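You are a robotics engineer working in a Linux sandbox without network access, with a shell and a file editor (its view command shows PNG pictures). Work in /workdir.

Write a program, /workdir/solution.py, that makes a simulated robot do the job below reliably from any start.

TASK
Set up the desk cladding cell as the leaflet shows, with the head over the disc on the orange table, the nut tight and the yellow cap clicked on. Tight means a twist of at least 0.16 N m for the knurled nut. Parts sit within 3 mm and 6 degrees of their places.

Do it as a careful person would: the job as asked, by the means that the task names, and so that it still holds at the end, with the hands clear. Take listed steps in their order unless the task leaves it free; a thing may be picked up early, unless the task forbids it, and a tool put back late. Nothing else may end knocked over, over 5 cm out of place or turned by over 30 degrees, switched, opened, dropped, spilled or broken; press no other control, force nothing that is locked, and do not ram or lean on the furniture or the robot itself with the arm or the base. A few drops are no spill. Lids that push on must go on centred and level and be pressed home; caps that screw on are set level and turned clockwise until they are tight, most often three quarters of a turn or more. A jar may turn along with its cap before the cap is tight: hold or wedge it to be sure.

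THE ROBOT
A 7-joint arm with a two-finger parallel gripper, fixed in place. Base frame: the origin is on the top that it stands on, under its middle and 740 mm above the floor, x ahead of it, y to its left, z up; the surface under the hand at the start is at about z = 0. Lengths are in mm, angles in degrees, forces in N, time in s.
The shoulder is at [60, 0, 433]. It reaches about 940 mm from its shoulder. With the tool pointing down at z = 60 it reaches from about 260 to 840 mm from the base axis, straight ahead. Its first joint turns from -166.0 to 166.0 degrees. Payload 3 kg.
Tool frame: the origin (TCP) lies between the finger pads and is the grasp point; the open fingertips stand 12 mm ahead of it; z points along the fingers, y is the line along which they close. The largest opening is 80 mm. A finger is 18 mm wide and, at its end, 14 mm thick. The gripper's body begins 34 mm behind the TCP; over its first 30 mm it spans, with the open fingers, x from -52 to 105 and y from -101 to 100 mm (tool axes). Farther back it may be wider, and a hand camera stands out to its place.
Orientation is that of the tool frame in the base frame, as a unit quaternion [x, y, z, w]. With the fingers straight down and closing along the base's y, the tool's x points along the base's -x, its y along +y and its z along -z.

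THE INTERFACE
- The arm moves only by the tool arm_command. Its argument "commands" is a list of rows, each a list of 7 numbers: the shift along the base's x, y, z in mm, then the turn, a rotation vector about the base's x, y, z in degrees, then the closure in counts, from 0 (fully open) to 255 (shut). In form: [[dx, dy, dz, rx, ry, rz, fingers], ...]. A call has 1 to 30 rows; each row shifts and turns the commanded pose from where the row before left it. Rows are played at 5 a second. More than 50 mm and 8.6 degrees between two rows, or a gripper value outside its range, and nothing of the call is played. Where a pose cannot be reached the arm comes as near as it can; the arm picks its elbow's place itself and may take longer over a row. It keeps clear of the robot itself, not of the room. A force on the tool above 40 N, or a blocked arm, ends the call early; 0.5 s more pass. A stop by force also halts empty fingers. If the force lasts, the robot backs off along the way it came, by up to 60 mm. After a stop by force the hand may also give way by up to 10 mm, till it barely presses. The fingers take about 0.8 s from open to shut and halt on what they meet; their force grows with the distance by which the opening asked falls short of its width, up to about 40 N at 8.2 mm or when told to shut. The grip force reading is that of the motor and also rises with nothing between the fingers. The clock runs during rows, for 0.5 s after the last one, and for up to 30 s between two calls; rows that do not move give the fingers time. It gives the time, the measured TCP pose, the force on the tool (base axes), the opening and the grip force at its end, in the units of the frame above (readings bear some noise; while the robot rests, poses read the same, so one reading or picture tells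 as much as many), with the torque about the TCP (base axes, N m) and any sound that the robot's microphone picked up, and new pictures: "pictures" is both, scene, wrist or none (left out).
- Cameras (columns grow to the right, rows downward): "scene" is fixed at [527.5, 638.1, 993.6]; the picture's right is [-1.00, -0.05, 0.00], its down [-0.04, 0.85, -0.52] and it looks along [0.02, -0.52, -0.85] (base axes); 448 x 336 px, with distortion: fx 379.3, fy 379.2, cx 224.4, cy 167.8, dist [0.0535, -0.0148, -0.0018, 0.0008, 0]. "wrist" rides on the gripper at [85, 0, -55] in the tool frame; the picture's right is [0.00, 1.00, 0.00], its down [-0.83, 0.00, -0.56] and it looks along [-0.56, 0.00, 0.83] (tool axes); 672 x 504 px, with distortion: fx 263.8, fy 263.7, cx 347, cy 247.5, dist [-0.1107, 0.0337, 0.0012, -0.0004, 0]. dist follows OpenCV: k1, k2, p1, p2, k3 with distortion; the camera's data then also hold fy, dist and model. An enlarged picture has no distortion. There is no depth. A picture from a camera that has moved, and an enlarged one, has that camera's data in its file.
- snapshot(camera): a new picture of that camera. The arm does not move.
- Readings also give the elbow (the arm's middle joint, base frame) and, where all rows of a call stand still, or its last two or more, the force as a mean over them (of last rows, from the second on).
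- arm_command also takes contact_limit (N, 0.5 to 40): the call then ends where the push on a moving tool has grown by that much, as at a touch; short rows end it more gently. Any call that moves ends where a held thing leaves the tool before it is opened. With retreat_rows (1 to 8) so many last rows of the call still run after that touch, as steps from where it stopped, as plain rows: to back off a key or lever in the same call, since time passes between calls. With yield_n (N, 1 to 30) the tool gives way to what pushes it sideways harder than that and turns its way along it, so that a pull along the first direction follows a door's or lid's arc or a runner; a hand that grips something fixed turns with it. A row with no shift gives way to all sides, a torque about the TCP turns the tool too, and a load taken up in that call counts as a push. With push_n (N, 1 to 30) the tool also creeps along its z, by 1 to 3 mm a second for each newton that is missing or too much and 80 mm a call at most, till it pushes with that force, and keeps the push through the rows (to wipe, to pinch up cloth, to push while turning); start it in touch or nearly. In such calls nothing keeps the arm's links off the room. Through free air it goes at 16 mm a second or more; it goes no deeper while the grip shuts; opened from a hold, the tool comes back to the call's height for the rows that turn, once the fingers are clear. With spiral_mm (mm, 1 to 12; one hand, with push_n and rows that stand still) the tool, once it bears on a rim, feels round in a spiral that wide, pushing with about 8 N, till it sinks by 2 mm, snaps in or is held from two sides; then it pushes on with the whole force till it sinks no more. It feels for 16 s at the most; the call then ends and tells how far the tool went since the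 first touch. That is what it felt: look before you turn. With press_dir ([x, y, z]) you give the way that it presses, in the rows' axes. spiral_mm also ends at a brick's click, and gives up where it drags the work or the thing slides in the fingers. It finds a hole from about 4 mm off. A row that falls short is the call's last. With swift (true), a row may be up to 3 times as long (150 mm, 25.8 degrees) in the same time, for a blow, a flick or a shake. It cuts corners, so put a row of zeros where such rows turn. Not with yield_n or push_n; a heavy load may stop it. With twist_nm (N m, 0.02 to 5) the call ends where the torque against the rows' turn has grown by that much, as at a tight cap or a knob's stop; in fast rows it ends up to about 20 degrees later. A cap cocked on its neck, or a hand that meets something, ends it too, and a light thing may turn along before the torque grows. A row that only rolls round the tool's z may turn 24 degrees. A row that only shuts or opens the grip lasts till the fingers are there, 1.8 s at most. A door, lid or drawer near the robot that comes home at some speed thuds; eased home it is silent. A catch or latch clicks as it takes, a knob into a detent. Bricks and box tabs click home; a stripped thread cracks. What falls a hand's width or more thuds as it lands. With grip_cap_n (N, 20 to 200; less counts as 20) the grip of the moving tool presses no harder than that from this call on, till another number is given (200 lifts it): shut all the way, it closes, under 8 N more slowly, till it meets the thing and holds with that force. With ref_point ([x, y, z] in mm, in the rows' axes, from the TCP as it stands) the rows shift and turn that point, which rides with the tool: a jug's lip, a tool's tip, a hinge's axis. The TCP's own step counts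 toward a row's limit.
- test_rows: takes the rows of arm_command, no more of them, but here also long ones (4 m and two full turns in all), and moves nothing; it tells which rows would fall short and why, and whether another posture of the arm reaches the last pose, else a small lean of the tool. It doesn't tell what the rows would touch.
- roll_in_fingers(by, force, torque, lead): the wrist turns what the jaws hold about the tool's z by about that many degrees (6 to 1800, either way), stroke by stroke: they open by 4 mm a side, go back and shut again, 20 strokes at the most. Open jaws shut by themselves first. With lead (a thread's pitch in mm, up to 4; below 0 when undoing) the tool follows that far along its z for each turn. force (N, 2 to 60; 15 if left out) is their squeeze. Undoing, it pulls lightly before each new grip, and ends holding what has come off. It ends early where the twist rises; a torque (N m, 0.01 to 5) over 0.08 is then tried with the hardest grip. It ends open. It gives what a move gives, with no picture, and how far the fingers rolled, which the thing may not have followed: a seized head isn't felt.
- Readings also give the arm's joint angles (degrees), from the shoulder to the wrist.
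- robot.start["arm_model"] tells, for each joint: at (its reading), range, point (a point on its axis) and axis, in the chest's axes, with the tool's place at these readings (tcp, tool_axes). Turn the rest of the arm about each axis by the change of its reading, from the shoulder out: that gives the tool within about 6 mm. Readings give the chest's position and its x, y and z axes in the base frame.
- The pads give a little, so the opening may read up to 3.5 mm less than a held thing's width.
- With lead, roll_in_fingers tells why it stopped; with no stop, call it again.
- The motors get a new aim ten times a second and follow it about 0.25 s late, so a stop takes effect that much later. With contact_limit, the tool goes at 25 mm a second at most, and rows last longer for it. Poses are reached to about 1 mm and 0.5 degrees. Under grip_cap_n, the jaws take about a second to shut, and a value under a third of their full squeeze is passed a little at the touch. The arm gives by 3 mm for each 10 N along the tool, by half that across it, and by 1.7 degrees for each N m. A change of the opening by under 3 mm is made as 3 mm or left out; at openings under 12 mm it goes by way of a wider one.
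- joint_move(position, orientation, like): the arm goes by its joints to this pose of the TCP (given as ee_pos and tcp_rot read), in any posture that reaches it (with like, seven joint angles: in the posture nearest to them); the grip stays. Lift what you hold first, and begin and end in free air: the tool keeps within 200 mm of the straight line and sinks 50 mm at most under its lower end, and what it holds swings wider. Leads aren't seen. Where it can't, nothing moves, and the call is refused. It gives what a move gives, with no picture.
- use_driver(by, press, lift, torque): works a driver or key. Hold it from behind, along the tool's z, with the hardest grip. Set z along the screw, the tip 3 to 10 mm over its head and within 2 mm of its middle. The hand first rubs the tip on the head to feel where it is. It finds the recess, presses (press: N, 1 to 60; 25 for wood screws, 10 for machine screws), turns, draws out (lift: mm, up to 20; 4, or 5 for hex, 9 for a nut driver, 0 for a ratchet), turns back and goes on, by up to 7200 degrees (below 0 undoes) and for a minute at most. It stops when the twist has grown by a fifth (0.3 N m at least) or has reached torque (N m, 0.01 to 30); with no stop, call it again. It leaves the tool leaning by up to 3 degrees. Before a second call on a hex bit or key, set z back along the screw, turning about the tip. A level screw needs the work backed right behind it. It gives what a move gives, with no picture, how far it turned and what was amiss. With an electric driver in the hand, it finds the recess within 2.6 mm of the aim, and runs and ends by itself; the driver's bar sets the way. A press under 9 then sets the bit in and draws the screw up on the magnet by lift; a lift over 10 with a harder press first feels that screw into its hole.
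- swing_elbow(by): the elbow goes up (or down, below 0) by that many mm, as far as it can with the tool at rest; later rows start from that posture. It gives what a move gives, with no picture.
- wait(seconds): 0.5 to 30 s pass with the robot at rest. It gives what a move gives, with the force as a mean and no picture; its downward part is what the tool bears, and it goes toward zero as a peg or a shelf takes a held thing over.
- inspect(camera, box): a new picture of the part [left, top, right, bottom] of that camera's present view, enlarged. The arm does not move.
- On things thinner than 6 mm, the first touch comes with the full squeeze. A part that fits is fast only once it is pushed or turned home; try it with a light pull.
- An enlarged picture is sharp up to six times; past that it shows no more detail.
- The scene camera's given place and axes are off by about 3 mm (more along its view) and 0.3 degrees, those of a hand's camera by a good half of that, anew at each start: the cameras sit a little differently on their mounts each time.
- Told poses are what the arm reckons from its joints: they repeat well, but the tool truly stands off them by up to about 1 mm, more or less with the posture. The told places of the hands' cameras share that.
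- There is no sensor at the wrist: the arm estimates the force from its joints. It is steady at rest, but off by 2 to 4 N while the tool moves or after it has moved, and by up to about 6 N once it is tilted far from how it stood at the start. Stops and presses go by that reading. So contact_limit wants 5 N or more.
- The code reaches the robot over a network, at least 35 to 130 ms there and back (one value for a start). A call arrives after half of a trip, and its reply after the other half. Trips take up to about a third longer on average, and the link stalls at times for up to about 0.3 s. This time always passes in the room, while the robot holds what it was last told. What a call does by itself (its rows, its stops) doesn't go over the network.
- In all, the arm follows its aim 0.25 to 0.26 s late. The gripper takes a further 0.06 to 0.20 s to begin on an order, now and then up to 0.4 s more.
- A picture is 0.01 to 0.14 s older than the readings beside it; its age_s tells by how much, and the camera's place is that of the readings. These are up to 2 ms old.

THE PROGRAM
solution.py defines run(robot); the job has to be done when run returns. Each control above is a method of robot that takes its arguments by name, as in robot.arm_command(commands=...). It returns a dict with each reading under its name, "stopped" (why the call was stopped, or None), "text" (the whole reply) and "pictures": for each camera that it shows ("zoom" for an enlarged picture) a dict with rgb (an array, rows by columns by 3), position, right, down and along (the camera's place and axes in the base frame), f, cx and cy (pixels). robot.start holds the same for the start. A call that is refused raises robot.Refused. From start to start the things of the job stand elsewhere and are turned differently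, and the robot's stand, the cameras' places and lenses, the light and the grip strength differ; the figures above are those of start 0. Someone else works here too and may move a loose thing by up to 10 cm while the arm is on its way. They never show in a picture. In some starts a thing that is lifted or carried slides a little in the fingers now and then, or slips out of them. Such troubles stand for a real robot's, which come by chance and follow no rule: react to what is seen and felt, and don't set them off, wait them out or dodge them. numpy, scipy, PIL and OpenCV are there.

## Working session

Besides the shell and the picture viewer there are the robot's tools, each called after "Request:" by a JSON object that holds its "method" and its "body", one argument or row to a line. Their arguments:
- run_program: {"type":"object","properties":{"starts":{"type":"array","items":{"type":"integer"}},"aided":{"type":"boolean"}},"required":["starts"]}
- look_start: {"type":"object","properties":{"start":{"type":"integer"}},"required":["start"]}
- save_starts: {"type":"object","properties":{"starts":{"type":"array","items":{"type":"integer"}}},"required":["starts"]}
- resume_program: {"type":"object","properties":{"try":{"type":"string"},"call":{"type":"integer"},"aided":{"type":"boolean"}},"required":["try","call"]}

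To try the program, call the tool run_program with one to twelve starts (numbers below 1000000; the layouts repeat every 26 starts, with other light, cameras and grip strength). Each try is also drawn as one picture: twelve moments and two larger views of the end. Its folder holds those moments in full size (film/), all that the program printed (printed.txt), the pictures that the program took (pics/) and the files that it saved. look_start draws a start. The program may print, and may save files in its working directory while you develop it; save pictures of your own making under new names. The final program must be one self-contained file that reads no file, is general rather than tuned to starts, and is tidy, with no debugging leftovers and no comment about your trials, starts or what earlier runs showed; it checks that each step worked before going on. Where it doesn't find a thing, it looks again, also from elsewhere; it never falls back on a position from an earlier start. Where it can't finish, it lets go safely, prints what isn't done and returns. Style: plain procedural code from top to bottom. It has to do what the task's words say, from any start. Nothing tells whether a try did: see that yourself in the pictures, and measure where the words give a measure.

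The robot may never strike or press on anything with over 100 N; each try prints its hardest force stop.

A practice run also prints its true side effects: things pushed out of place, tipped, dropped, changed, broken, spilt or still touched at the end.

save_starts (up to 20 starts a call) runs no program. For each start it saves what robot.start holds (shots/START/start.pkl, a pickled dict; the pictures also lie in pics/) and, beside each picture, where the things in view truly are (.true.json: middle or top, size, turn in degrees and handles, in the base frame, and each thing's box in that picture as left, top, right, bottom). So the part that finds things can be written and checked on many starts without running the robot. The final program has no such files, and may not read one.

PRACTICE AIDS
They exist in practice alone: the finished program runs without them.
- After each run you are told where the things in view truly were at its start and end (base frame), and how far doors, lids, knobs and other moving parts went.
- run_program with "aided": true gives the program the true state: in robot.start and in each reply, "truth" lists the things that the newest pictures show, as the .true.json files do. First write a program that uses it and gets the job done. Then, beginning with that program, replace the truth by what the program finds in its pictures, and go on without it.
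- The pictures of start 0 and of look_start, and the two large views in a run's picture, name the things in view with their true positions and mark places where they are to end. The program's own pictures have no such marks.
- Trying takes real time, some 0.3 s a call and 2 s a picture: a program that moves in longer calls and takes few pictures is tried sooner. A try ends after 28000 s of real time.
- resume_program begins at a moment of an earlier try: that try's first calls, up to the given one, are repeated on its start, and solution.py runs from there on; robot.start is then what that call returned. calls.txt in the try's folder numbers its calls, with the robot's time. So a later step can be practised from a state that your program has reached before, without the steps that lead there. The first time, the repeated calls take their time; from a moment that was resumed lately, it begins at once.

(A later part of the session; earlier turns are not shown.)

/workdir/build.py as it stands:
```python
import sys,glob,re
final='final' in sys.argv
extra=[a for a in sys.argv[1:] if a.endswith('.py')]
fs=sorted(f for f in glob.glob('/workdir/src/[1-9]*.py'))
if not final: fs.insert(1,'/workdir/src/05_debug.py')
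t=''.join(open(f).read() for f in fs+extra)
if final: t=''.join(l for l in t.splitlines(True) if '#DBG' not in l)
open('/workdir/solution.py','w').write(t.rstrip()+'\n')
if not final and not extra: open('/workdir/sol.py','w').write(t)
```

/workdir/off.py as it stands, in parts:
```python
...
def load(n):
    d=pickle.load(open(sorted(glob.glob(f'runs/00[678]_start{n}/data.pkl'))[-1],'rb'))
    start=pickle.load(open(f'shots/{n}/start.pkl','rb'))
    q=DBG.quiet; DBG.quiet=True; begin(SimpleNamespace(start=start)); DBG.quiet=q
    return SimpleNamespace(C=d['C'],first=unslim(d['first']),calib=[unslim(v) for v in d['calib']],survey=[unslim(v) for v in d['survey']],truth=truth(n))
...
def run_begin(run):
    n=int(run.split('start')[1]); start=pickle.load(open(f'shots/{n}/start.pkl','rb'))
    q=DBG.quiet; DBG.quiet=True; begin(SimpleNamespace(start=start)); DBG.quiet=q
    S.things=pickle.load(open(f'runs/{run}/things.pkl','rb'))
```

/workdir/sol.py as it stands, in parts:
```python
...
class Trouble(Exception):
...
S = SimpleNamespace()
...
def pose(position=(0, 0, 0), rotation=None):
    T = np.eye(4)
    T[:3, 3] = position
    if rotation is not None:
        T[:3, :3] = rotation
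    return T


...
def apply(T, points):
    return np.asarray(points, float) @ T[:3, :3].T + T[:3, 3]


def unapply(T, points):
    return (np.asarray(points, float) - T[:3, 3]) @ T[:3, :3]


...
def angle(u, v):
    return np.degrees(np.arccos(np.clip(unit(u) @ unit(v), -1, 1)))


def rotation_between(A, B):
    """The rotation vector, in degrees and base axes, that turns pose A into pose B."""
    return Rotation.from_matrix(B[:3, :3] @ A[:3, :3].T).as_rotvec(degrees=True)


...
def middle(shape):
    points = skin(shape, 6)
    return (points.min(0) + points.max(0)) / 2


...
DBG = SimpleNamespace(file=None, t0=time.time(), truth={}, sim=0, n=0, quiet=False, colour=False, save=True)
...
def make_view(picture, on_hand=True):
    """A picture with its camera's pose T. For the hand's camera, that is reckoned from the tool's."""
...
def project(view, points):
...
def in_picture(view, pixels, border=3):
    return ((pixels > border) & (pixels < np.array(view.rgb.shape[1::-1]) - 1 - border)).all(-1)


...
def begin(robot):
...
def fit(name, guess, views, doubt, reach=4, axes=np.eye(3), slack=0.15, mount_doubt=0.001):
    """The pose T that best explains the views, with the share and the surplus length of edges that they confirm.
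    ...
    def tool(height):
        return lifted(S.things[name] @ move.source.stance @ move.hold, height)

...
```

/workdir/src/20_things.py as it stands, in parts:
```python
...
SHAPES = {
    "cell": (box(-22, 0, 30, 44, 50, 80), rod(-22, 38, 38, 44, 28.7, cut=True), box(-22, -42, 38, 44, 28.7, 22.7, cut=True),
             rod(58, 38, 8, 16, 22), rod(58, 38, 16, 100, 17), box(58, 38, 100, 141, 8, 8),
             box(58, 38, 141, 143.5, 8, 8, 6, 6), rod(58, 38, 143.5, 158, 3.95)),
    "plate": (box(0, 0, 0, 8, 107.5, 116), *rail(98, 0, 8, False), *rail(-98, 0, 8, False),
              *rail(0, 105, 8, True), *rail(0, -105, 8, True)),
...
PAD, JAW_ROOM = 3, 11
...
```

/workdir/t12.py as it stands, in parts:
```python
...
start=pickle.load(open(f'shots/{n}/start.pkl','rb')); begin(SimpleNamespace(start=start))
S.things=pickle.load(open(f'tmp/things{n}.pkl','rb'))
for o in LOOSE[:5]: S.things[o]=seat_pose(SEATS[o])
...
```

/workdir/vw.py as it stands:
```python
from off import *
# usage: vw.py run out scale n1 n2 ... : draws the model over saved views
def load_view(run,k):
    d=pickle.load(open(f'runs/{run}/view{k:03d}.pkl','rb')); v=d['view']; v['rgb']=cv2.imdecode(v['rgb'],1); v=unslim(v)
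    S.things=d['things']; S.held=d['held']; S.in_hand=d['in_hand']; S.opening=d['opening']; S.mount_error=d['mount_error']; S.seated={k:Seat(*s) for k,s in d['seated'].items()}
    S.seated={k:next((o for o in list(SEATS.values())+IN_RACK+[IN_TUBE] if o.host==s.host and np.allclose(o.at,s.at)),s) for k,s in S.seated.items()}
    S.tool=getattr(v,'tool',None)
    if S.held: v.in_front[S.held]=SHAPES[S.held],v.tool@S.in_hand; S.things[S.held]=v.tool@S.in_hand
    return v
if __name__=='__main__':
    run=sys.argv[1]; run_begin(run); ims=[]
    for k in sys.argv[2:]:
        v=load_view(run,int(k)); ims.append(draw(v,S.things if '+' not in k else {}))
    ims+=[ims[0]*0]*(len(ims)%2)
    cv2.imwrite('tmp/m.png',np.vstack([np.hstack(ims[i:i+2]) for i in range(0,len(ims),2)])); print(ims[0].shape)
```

View /workdir/tmp/m.png

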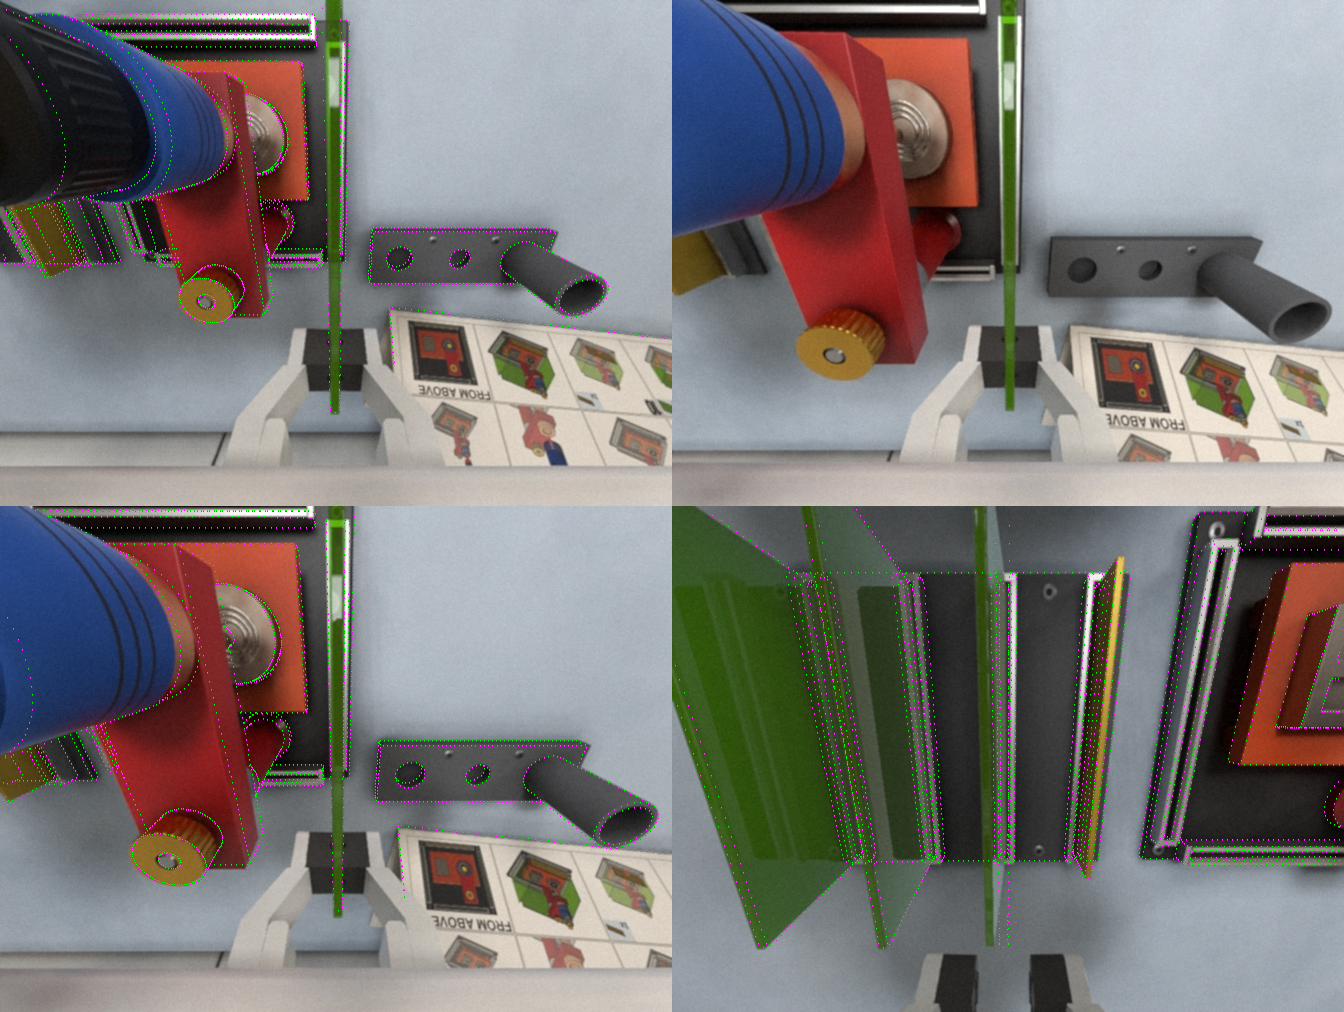

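```bash
cd /workdir && cat > t14.py <<'E'
from vw import *
def go(run,ks):
    run_begin(run)
    for k in ks:
        v=load_view(run,k); name=S.held; T=v.tool@S.in_hand; out=[]
        for it in range(25):
            r=fit(name,T,[v],[2,.3,1.5,.3,2,.3],4 if it==0 else 1,v.tool[:3,:3],.05); T=r.T
            H=np.linalg.inv(v.tool)@T
            if it in(0,2,6,12,24): out.append(f"{apply(np.linalg.inv(H),PAD*Z)[[0,2]].round(1)} r{rotation_between(S.in_hand,H)[1]:.1f} s{r.share:.2f}")
        print(run,k,name,'grip',apply(np.linalg.inv(S.in_hand),PAD*Z)[[0,2]].round(1),'lean',round(angle(S.in_hand[:3,2],-Z),1),'|',' | '.join(out))
go('012_start5',[76,77,78,79,80,81]); go('012_start0',[76,77,81,82])
E
python3 t14.py
```

```text
012_start5 76 panel 1 grip [ 58.2 121.4] lean 9.6 | [ 57.7 122.2] r0.4 s0.56 | [ 56.9 123.8] r1.0 s0.60 | [ 55.7 126.3] r2.0 s0.62 | [ 55.5 128. ] r2.1 s0.69 | [ 56.9 129.3] r1.0 s0.73
012_start5 77 panel 1 grip [ 57.7 122.2] lean 9.2 | [ 57.1 122.8] r0.5 s0.70 | [ 56.1 124. ] r1.5 s0.70 | [ 54.6 125.8] r3.0 s0.71 | [ 53.2 127.3] r4.3 s0.73 | [ 51.6 129.3] r6.0 s0.74
012_start5 78 panel 1 grip [ 57.1 122.8] lean 8.7 | [ 56.7 123.7] r0.4 s0.60 | [ 55.9 125.2] r1.1 s0.63 | [ 55.2 127.2] r1.6 s0.67 | [ 55.3 128.9] r1.5 s0.70 | [ 57.  129.6] r0.1 s0.74
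012_start5 79 panel 1 grip [ 56.7 123.7] lean 8.3 | [ 56.2 124.1] r0.4 s0.75 | [ 55.5 124.4] r0.8 s0.76 | [ 54.4 124.7] r1.4 s0.76 | [ 52.8 126.4] r2.9 s0.75 | [ 51.4 128.1] r4.3 s0.78
012_start5 80 panel 1 grip [ 56.2 124.1] lean 7.9 | [ 55.9 124.8] r0.2 s0.72 | [ 55.6 125.9] r0.5 s0.76 | [ 55.4 126.3] r-0.0 s0.77 | [ 55.1 126.9] r-0.8 s0.79 | [ 55.2 127.5] r-2.0 s0.83
012_start5 81 panel 1 grip [ 55.9 124.8] lean 7.7 | [ 55.6 125.1] r0.4 s0.78 | [ 54.9 125.7] r1.0 s0.80 | [ 54.2 126.4] r1.7 s0.79 | [ 53.6 126.9] r2.4 s0.78 | [ 53.  127.6] r3.2 s0.79
012_start0 76 panel 3 grip [ -0.1 107.5] lean 19.9 | [  0.3 107.9] r-0.4 s0.71 | [  0.7 108.6] r-0.8 s0.72 | [  1.2 109.6] r-1.4 s0.77 | [  1.7 110.6] r-1.6 s0.77 | [  2.1 112. ] r-1.4 s0.77
012_start0 77 panel 3 grip [  0.3 107.9] lean 20.3 | [  0.5 108.2] r-0.2 s0.67 | [  0.8 108.8] r-0.5 s0.69 | [  1.3 109.7] r-0.9 s0.72 | [  1.6 110.6] r-0.9 s0.70 | [  2.2 112.1] r-0.8 s0.73
012_start0 81 guard grip [29.8 47.8] lean 0.1 | [29.6 47.5] r0.1 s0.61 | [29.2 47.3] r0.5 s0.65 | [28.3 46.7] r1.5 s0.72 | [27.1 46.1] r2.6 s0.67 | [25.3 45.6] r3.7 s0.69
012_start0 82 guard grip [29.6 47.5] lean 0.1 | [29.6 47.7] r-0.2 s0.70 | [29.6 48.2] r-0.8 s0.74 | [29.8 49.1] r-1.8 s0.77 | [30.1 50. ] r-3.0 s0.81 | [30.1 50.4] r-3.5 s0.81
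```

```bash
cd /workdir && grep -n -E '^ *[0-9]+ ' runs/012_start5/calls.txt | awk '$0 ~ / 69[0-9]\./' | cut -c1-120 | head; head -3 runs/012_start5/calls.txt | cut -c1-150; python3 - <<'E'
import pickle,numpy as np
np.set_printoptions(precision=2,suppress=True)
for n in range(0,20,2):
    p=pickle.load(open(f'/workdir/shots/{n}/start.pkl','rb'))['pictures']['scene']; print(n,np.array(p['position']),np.array(p['along']),p['f'])
E
cat > e5.py <<'E'


def run(robot):
    DBG.quiet = True
    start = robot.start
    tool = pose(start["ee_pos"], Rotation.from_quat(start["tcp_rot"]).as_matrix())
    v = make_view(robot.snapshot(camera="scene")["pictures"]["scene"], False)
    c = project(v, tool[:3, 3] - Z * 50)
    for k in 1, 1.5:
        h = np.array([448, 336]) / 12 * k
        robot.inspect(camera="scene", box=np.round([*(c - h), *(c + h)]).astype(int).tolist())
E
python3 build.py e5.py
```

```text
316:316 693.5 s joint_move
317:317 693.6 s inspect
318:318 695.8 s arm_command
319:319 695.9 s inspect
320:320 696.9 s arm_command
321:321 697.7 s arm_command
322:322 698.5 s arm_command
1 2.1 s joint_move
2 2.1 s snapshot
3 8.4 s joint_move
0 [527.5 638.1 993.6] [ 0.02 -0.52 -0.85] 379.3
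2 [1094.9    7.8  773.1] [-0.66 -0.28 -0.69] 384.3
4 [ -28.6  906.9 1001.8] [ 0.33 -0.43 -0.84] 420.6
6 [644.7 871.3 827.3] [-0.06 -0.76 -0.65] 346.3
8 [ 761.5 1021.   687.1] [-0.19 -0.81 -0.55] 364.6
10 [1173.7 -153.1  769.9] [-0.65  0.4  -0.65] 416.2
12 [ 426.2 1086.   774.9] [ 0.12 -0.8  -0.59] 411.7
14 [ 872.5 1021.6  992.6] [-0.25 -0.72 -0.65] 444.7
16 [452.6 798.3 906.7] [ 0.06 -0.62 -0.78] 400.5
18 [1195.    93.   684.2] [-0.76 -0.27 -0.6 ] 351.0
```

Request:
{"method": "resume_program", "body": {
  "try": "012_start5",
  "call": 319,
  "aided": true
}}

```text
start 5: the program ran to its end; ended at 690 s after 3 calls; force stops 1, the hardest at 40 N; side effects: cell screen right is still touched; picture: runs/016_start5/film.png
truly, at the start (base frame, mm): workpiece disc middle [349.0, 721.0, 9.0], turned 84.0 degrees; small die block middle [251.0, 421.0, 12.0], turned 82.0 degrees; height collar middle [419.0, 654.0, 11.0], turned 0.0 degrees; head arm middle [284.0, 589.0, 11.0], turned 90.0 degrees; powder nozzle middle [303.0, 426.0, 28.0], turned 82.0 degrees; head body middle [86.0, 432.0, 24.0], turned 47.0 degrees; lens barrel middle [523.0, 287.0, 22.0], turned 135.0 degrees; green screen panel middle [325.0, -33.0, 69.0], turned 0.0 degrees; green screen panel middle [325.0, -89.0, 69.0], turned 0.0 degrees; green screen panel middle [325.0, 23.0, 69.0], turned 0.0 degrees; gold spatter guard middle [325.0, 79.0, 32.0], turned 0.0 degrees; knurled nut middle [159.0, 408.0, 8.0], turned -88.0 degrees; yellow dust cap middle [266.0, 528.0, 8.0], turned -77.0 degrees
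truly, at the end (base frame, mm): workpiece disc middle [288.0, 288.0, 47.0], turned -124.0 degrees; small die block middle [288.0, 208.0, 50.0], turned 90.0 degrees; height collar middle [368.0, 287.0, 111.0], turned -45.0 degrees; head arm middle [328.0, 288.0, 132.0], turned -90.0 degrees; powder nozzle middle [288.0, 288.0, 111.0], turned 62.0 degrees; head body middle [288.0, 288.0, 168.0], turned 34.0 degrees; lens barrel middle [287.0, 288.0, 204.0], turned 70.0 degrees; green screen panel middle [325.0, -33.0, 69.0], turned 0.0 degrees; green screen panel middle [325.0, -89.0, 69.0], turned 0.0 degrees; green screen panel middle [314.0, 356.0, 95.0], turned 0.0 degrees; gold spatter guard middle [325.0, 79.0, 32.0], turned 0.0 degrees; knurled nut middle [368.0, 288.0, 152.0], turned -17.0 degrees; yellow dust cap middle [265.0, 528.0, 8.0], turned -76.0 degrees; leaflet middle [608.0, 621.0, 133.0], turned -97.0 degrees
```

```bash
cd /workdir && python3 build.py && ls runs/016_start5/pics | tail -8; cat mont.py
```

```text
363_zoom.json
363_zoom.png
364_scene.json
364_scene.png
365_zoom.json
365_zoom.png
366_zoom.json
366_zoom.png
import sys, cv2, numpy as np
def mont(files, out, cols=3, scale=1.0, label=True):
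    ims=[cv2.imread(f) if isinstance(f,str) else f for f in files]
    ims=[cv2.resize(i,None,fx=scale,fy=scale,interpolation=cv2.INTER_CUBIC if scale>1 else cv2.INTER_AREA) for i in ims]
    h=max(i.shape[0] for i in ims); w=max(i.shape[1] for i in ims)
    rows=(len(ims)+cols-1)//cols
    M=np.zeros((rows*h,cols*w,3),np.uint8)
    for k,i in enumerate(ims):
        y,x=(k//cols)*h,(k%cols)*w
        M[y:y+i.shape[0],x:x+i.shape[1]]=i
        if label and isinstance(files[k],str): cv2.putText(M,'/'.join(files[k].split('/')[-3:]),(x+2,y+12),cv2.FONT_HERSHEY_SIMPLEX,0.4,(255,255,0),1)
    cv2.imwrite(out,M)
if __name__=='__main__':
    mont(sys.argv[4:],sys.argv[1],int(sys.argv[2]),float(sys.argv[3]))
```

```bash
cd /workdir && python3 mont.py tmp/m.png 3 1 runs/016_start5/pics/364_scene.png runs/016_start5/pics/365_zoom.png runs/016_start5/pics/366_zoom.png; python3 -c "
import json;print({k:v for k,v in json.load(open('/workdir/runs/016_start5/pics/365_zoom.json')).items()})"
```

```text
{'position': [49.6, 995.6, 906.4], 'right': [-0.8846, -0.4664, 0.0], 'down': [-0.3543, 0.6719, -0.6504], 'along': [0.3034, -0.5753, -0.7596], 'f': 2097.9, 'cx': 193.6, 'cy': 218.5, 'age_s': 0.085}
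```

View /workdir/tmp/m.png

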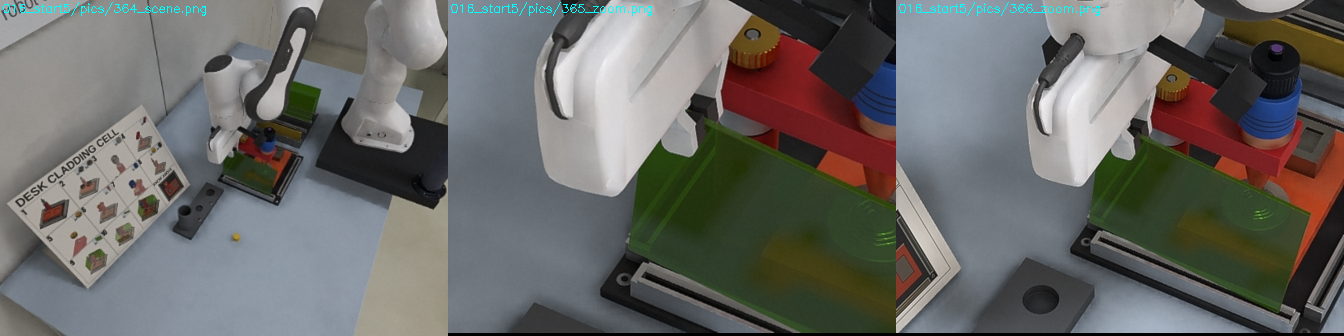

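```bash
cd /workdir && python3 lg.py 012_start5 'cap|TROUBLE' | cut -c1-200 | head -20; python3 lg.py 012_start5 . -v 560:625 | cut -c1-150 | head -60
```

```text
== 012_start5
29 cand cap (0 0 0) [265.89 528.54 7.86] tilt 0 0.51 59 [0.82 0.6 0.56]
29 cand cap (0 0 0) [161.26 403.02 7.95] tilt 0 0.22 -211 [0.82 0.6 0.56]
29 cand cap (0 0 0) [160.87 413.56 7.92] tilt 0 0.24 -196 [0.82 0.6 0.56]
29 cand cap (0 90 0) [265.64 528.47 6.79] tilt 94 0.34 -94 [0.52 0.52 0.49]
29 cand cap (0 90 0) [164.65 408.52 8.63] tilt 91 0.33 -100 [0.52 0.52 0.49]
29 cand cap (0 90 0) [171.09 408.06 8.52] tilt 88 0.3 -140 [0.52 0.52 0.49]
29 cand cap (0 180 0) [266.05 528.56 5.76] tilt 173 0.47 15 [0.69 0.47 0.44]
29 cand cap (0 180 0) [160.72 411.42 9.26] tilt 171 0.2 -200 [0.69 0.47 0.44]
29 found cap (0 ()) [265.89 528.54 7.86] 0 0.51
95 TROUBLE the arm can't go there: it found no way there; nothing moved
97 TROUBLE the arm can't go there: it found no way there; nothing moved
136 TROUBLE the nozzle has slid in the fingers
558 plan cap to lens final cost 1.37 0.0 1.37 grip [0. 0. 11.5] leans [0 1] askew [0 1] drop 0.0
564 part cap share 0.9 0.92 moved [-0.57 0.07 -0.49] [-0.21 0.22 0.01]
566 part cap share 0.9 0.9 moved [-0.12 -0.2 -0.25] [-0.02 0.11 0.01]
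569 grip cap 19 18.0 [1. 0.8 -0.4]
571 truth yellow dust cap [264.0 528.0 46.0] yaw -82.0 tilt 1
573 truth yellow dust cap [304.0 427.0 202.0] yaw -136.0 tilt 1
574 truth yellow dust cap [287.0 289.0 282.0] yaw 173.0 tilt 1
== 012_start5
561 . [288.2 288.5 272.0] F [1.1 0.6 -2.0] op 30.0 0.1 q [51 -14 1 161 -1 33 -52]
561 travel 0 0 to [265.91 528.53 84.36] q [69. 40. 0. 119. 0. 21. -138.]
564 . [265.5 528.6 84.6] F [2.1 0.8 0.3] op 30.0 0.0 q [67 40 2 119 -2 21 -136]
564 view 65
564 part cap share 0.9 0.92 moved [-0.57 0.07 -0.49] [-0.21 0.22 0.01]
566 . [265.6 528.5 44.0] F [1.3 0.9 -0.1] op 30.0 0.0 q [67 46 2 116 -3 18 -136]
566 view 66
566 part cap share 0.9 0.9 moved [-0.12 -0.2 -0.25] [-0.02 0.11 0.01]
568 . [265.1 528.3 13.6] F [1.2 0.4 0.2] op 30.0 0.0 q [67 51 2 114 -4 16 -135]
569 . [265.1 528.3 13.5] F [1.0 0.8 -0.4] op 18.0 40.2 q [66 51 2 114 -4 16 -135]
569 grip cap 19 18.0 [1. 0.8 -0.4]
571 . [264.8 528.5 53.1] F [1.3 0.6 -1.1] op 17.4 40.3 q [67 45 2 117 -2 19 -137]
571 truth yellow dust cap [264.0 528.0 46.0] yaw -82.0 tilt 1
571 travel 0 0 to [287.61 289.19 290.4] q [52. -17. -0. 161. -1. 35. -52.]
573 . [304.4 427.4 209.4] F [0.9 1.7 -0.8] op 17.4 40.2 q [57 14 3 139 -3 27 -94]
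573 truth yellow dust cap [304.0 427.0 202.0] yaw -136.0 tilt 1
574 . [287.4 288.8 289.8] F [1.4 2.7 -1.5] op 17.4 39.6 q [52 -17 0 162 -1 35 -52]
574 truth yellow dust cap [287.0 289.0 282.0] yaw 173.0 tilt 1
574 view 67
574 held cap share 0.81 1 moved [-1.08 -0.01 1.87] [-0. -0.84 -0.]
574 host lens share 0.69 moved [0.2 0.32 -0.37] [-0.23 -0.26 -0.03]
577 . [288.2 288.6 254.2] F [1.0 1.1 0.8] op 17.4 40.2 q [52 -10 0 162 -1 29 -52]
577 truth yellow dust cap [288.0 289.0 247.0] yaw 173.0 tilt 1
577 view 68
577 held cap share 0.82 1 moved [-0.3 -0. 0.21] [-0.01 -0.13 -0.]
577 host lens share 0.69 moved [0.16 -0.12 0.11] [-0.15 -1.34 0.02]
578 . [287.4 288.3 250.1] F [0.6 0.4 0.4] op 17.4 40.0 q [52 -10 0 162 -1 28 -52]
578 truth yellow dust cap [287.0 288.0 243.0] yaw 173.0 tilt 1
578 . [288.4 287.9 246.8] F [0.5 0.8 0.6] op 17.4 40.1 q [51 -9 0 162 -1 28 -52]
578 truth yellow dust cap [288.0 288.0 239.0] yaw 173.0 tilt 1
579 . [288.5 288.4 245.1] F [0.9 0.8 0.8] op 17.4 39.8 q [51 -9 0 162 -2 27 -52]
579 truth yellow dust cap [288.0 288.0 237.0] yaw 173.0 tilt 1
579 steer [-0.45 -0.17 -0.37] [0.28 0.18 0.]
581 . [288.3 288.6 235.2] F [0.3 1.2 2.8] op 17.4 39.9 q [51 -7 0 162 -2 25 -52]
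581 truth yellow dust cap [288.0 289.0 228.0] yaw 173.0 tilt 1
581 short [0.25 0.37 -1.03] [0.3 1.2 2.8]
584 . [288.4 289.5 234.1] F [0.1 2.5 4.0] op 17.4 40.5 q [51 -6 0 162 -1 25 -52] heard: snap stopped in row 9: TOUCH
584 truth yellow dust cap [288.0 289.0 226.0] yaw 173.0 tilt 1
586 . [288.2 289.4 234.3] F [1.6 2.2 0.2] op 29.4 0.1 q [51 -6 1 162 -2 25 -52]
586 truth lens barrel [287.0 289.0 204.0] yaw 71.0 tilt 1
586 truth yellow dust cap [286.0 289.0 226.0] yaw 174.0 tilt 1
588 . [287.7 288.1 293.7] F [2.3 1.4 -1.6] op 29.4 0.2 q [51 -17 1 161 -1 37 -53]
588 view 69
588 part cap share 0.83 0.84 moved [-1.66 -0.07 1.11] [0.25 -0.89 0.02]
588 seated cap 1.99 0.92
588 plan panel 1 to plate final cost 3.62 0.4 0.26 grip [60. 0. 121.] leans [10 10] askew [0 0] drop 0.0
599 . [287.9 288.1 293.4] F [2.2 1.1 -1.7] op 15.3 0.1 q [51 -17 1 160 0 38 -53]
599 travel 0 0 to [385.27 21.75 200.48] q [4. -3. -0. 163. 1. 30. 3.]
601 . [385.0 21.0 200.0] F [0.6 1.6 -0.1] op 15.3 0.0 q [7 -3 -3 163 2 30 2]
601 view 70
601 part panel 1 share 0.53 0.56 moved [-0.41 0.69 -0.14] [-0. 0.09 0.14]
604 . [385.2 22.4 160.4] F [1.0 0.1 1.2] op 15.3 0.1 q [7 6 -3 162 3 22 1]
604 view 71
604 part panel 1 share 0.66 0.8 moved [0.25 0.14 -0.45] [-0.11 0.32 -0.03]
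606 . [385.3 22.5 129.5] F [0.8 0.5 0.1] op 15.3 0.1 q [4 13 0 160 2 17 2]
607 . [385.3 22.5 129.6] F [0.9 0.5 0.1] op 3.6 39.9 q [4 13 0 160 2 17 2]
607 grip panel 1 4 3.6 [0.9 0.5 0.1]
608 . [385.1 22.8 165.2] F [0.3 0.4 -2.9] op 3.6 40.2 q [4 5 0 162 2 24 2]
608 travel 1 6 to [370.89 354.79 198.63] q [44. 15. 3. 138. 12. 35. 37.]
```

```bash
cd /workdir && cat > t15.py <<'E'
from vw import *
ims=[]
for run in '012_start4','012_start8':
    run_begin(run); T=S.things['nozzle']; c=apply(T,middle(SHAPES['nozzle'])); print(run,'nozzle',c,'axis',T[:3,2],'in cell',unapply(S.things['cell'],c),'robot in cell',unapply(S.things['cell'],S.shoulder))
    best=[]
    for k in range(6,12):
        v=load_view(run,k); p=project(v,c)
        if in_picture(v,p,60): best.append((np.linalg.norm(v.T[:2,3]-c[:2]),k,p))
    for _,k,p in sorted(best,key=lambda b:b[0])[:1]:
        v=load_view(run,k); x,y=np.clip(p.astype(int)-[200,170],0,[272,166]); ims.append(cv2.resize(v.rgb[y:y+338,x:x+400,::-1],None,fx=1.5,fy=1.5))
cv2.imwrite('tmp/m.png',np.hstack(ims))
E
python3 t15.py; grep -h -o -E "(out of reach|falls? short|fell short|blocked)[^;.]{0,80}" runs/01*/log.txt | sed -E 's/[0-9.]+/N/g' | sort | uniq -c | sort -rn | head
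```

```text
012_start4 nozzle [359.58 629.31  10.79] axis [-0.32  0.92  0.22] in cell [ 47.69 279.26  10.79] robot in cell [-249.19 -351.52  433.  ]
012_start8 nozzle [670.86  44.97  42.55] axis [ 0. -0. -1.] in cell [132.46  57.16  42.55] robot in cell [-266.05 -408.01  433.  ]
     23 out of reach, approached as far as the arm can: row N (row N: joint N, N at its end (N is at
```

View /workdir/tmp/m.png

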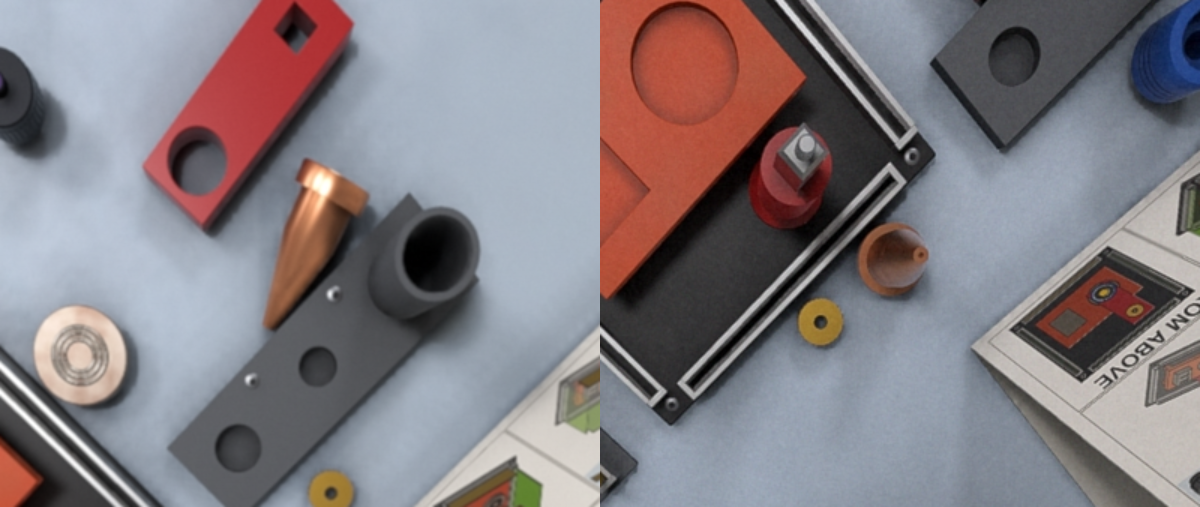

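```bash
cd /workdir && cat > t16.py <<'E'
from off import *
ims=[]
for n in 0,2,4,5,8,10,13,18:
    start=pickle.load(open(f'shots/{n}/start.pkl','rb')); DBG.quiet=True; begin(SimpleNamespace(start=start))
    C=pickle.load(open(f'tmp/things{n}.pkl','rb'))['cell']; v=S.cameras['scene']; im=v.rgb[...,::-1].copy()
    for x in range(-500,601,100):
        for y in range(-700,901,20):
            p=project(v,apply(C,[x,y,0])).astype(int)
            if in_picture(v,p): cv2.circle(im,tuple(map(int,p)),2 if y%100==0 and (x==0 or y==0) else 1 if y%100==0 else 0,(0,0,255) if x==400 else (255,0,0) if x==-400 else (0,255,255) if y==600 else (0,160,0),-1)
    cv2.putText(im,str(n),(3,14),0,.5,(0,255,255),1); ims.append(im)
cv2.imwrite('tmp/m.png',np.vstack([np.hstack(ims[:4]),np.hstack(ims[4:])]))
E
python3 t16.py
```

```text
(no output)
```

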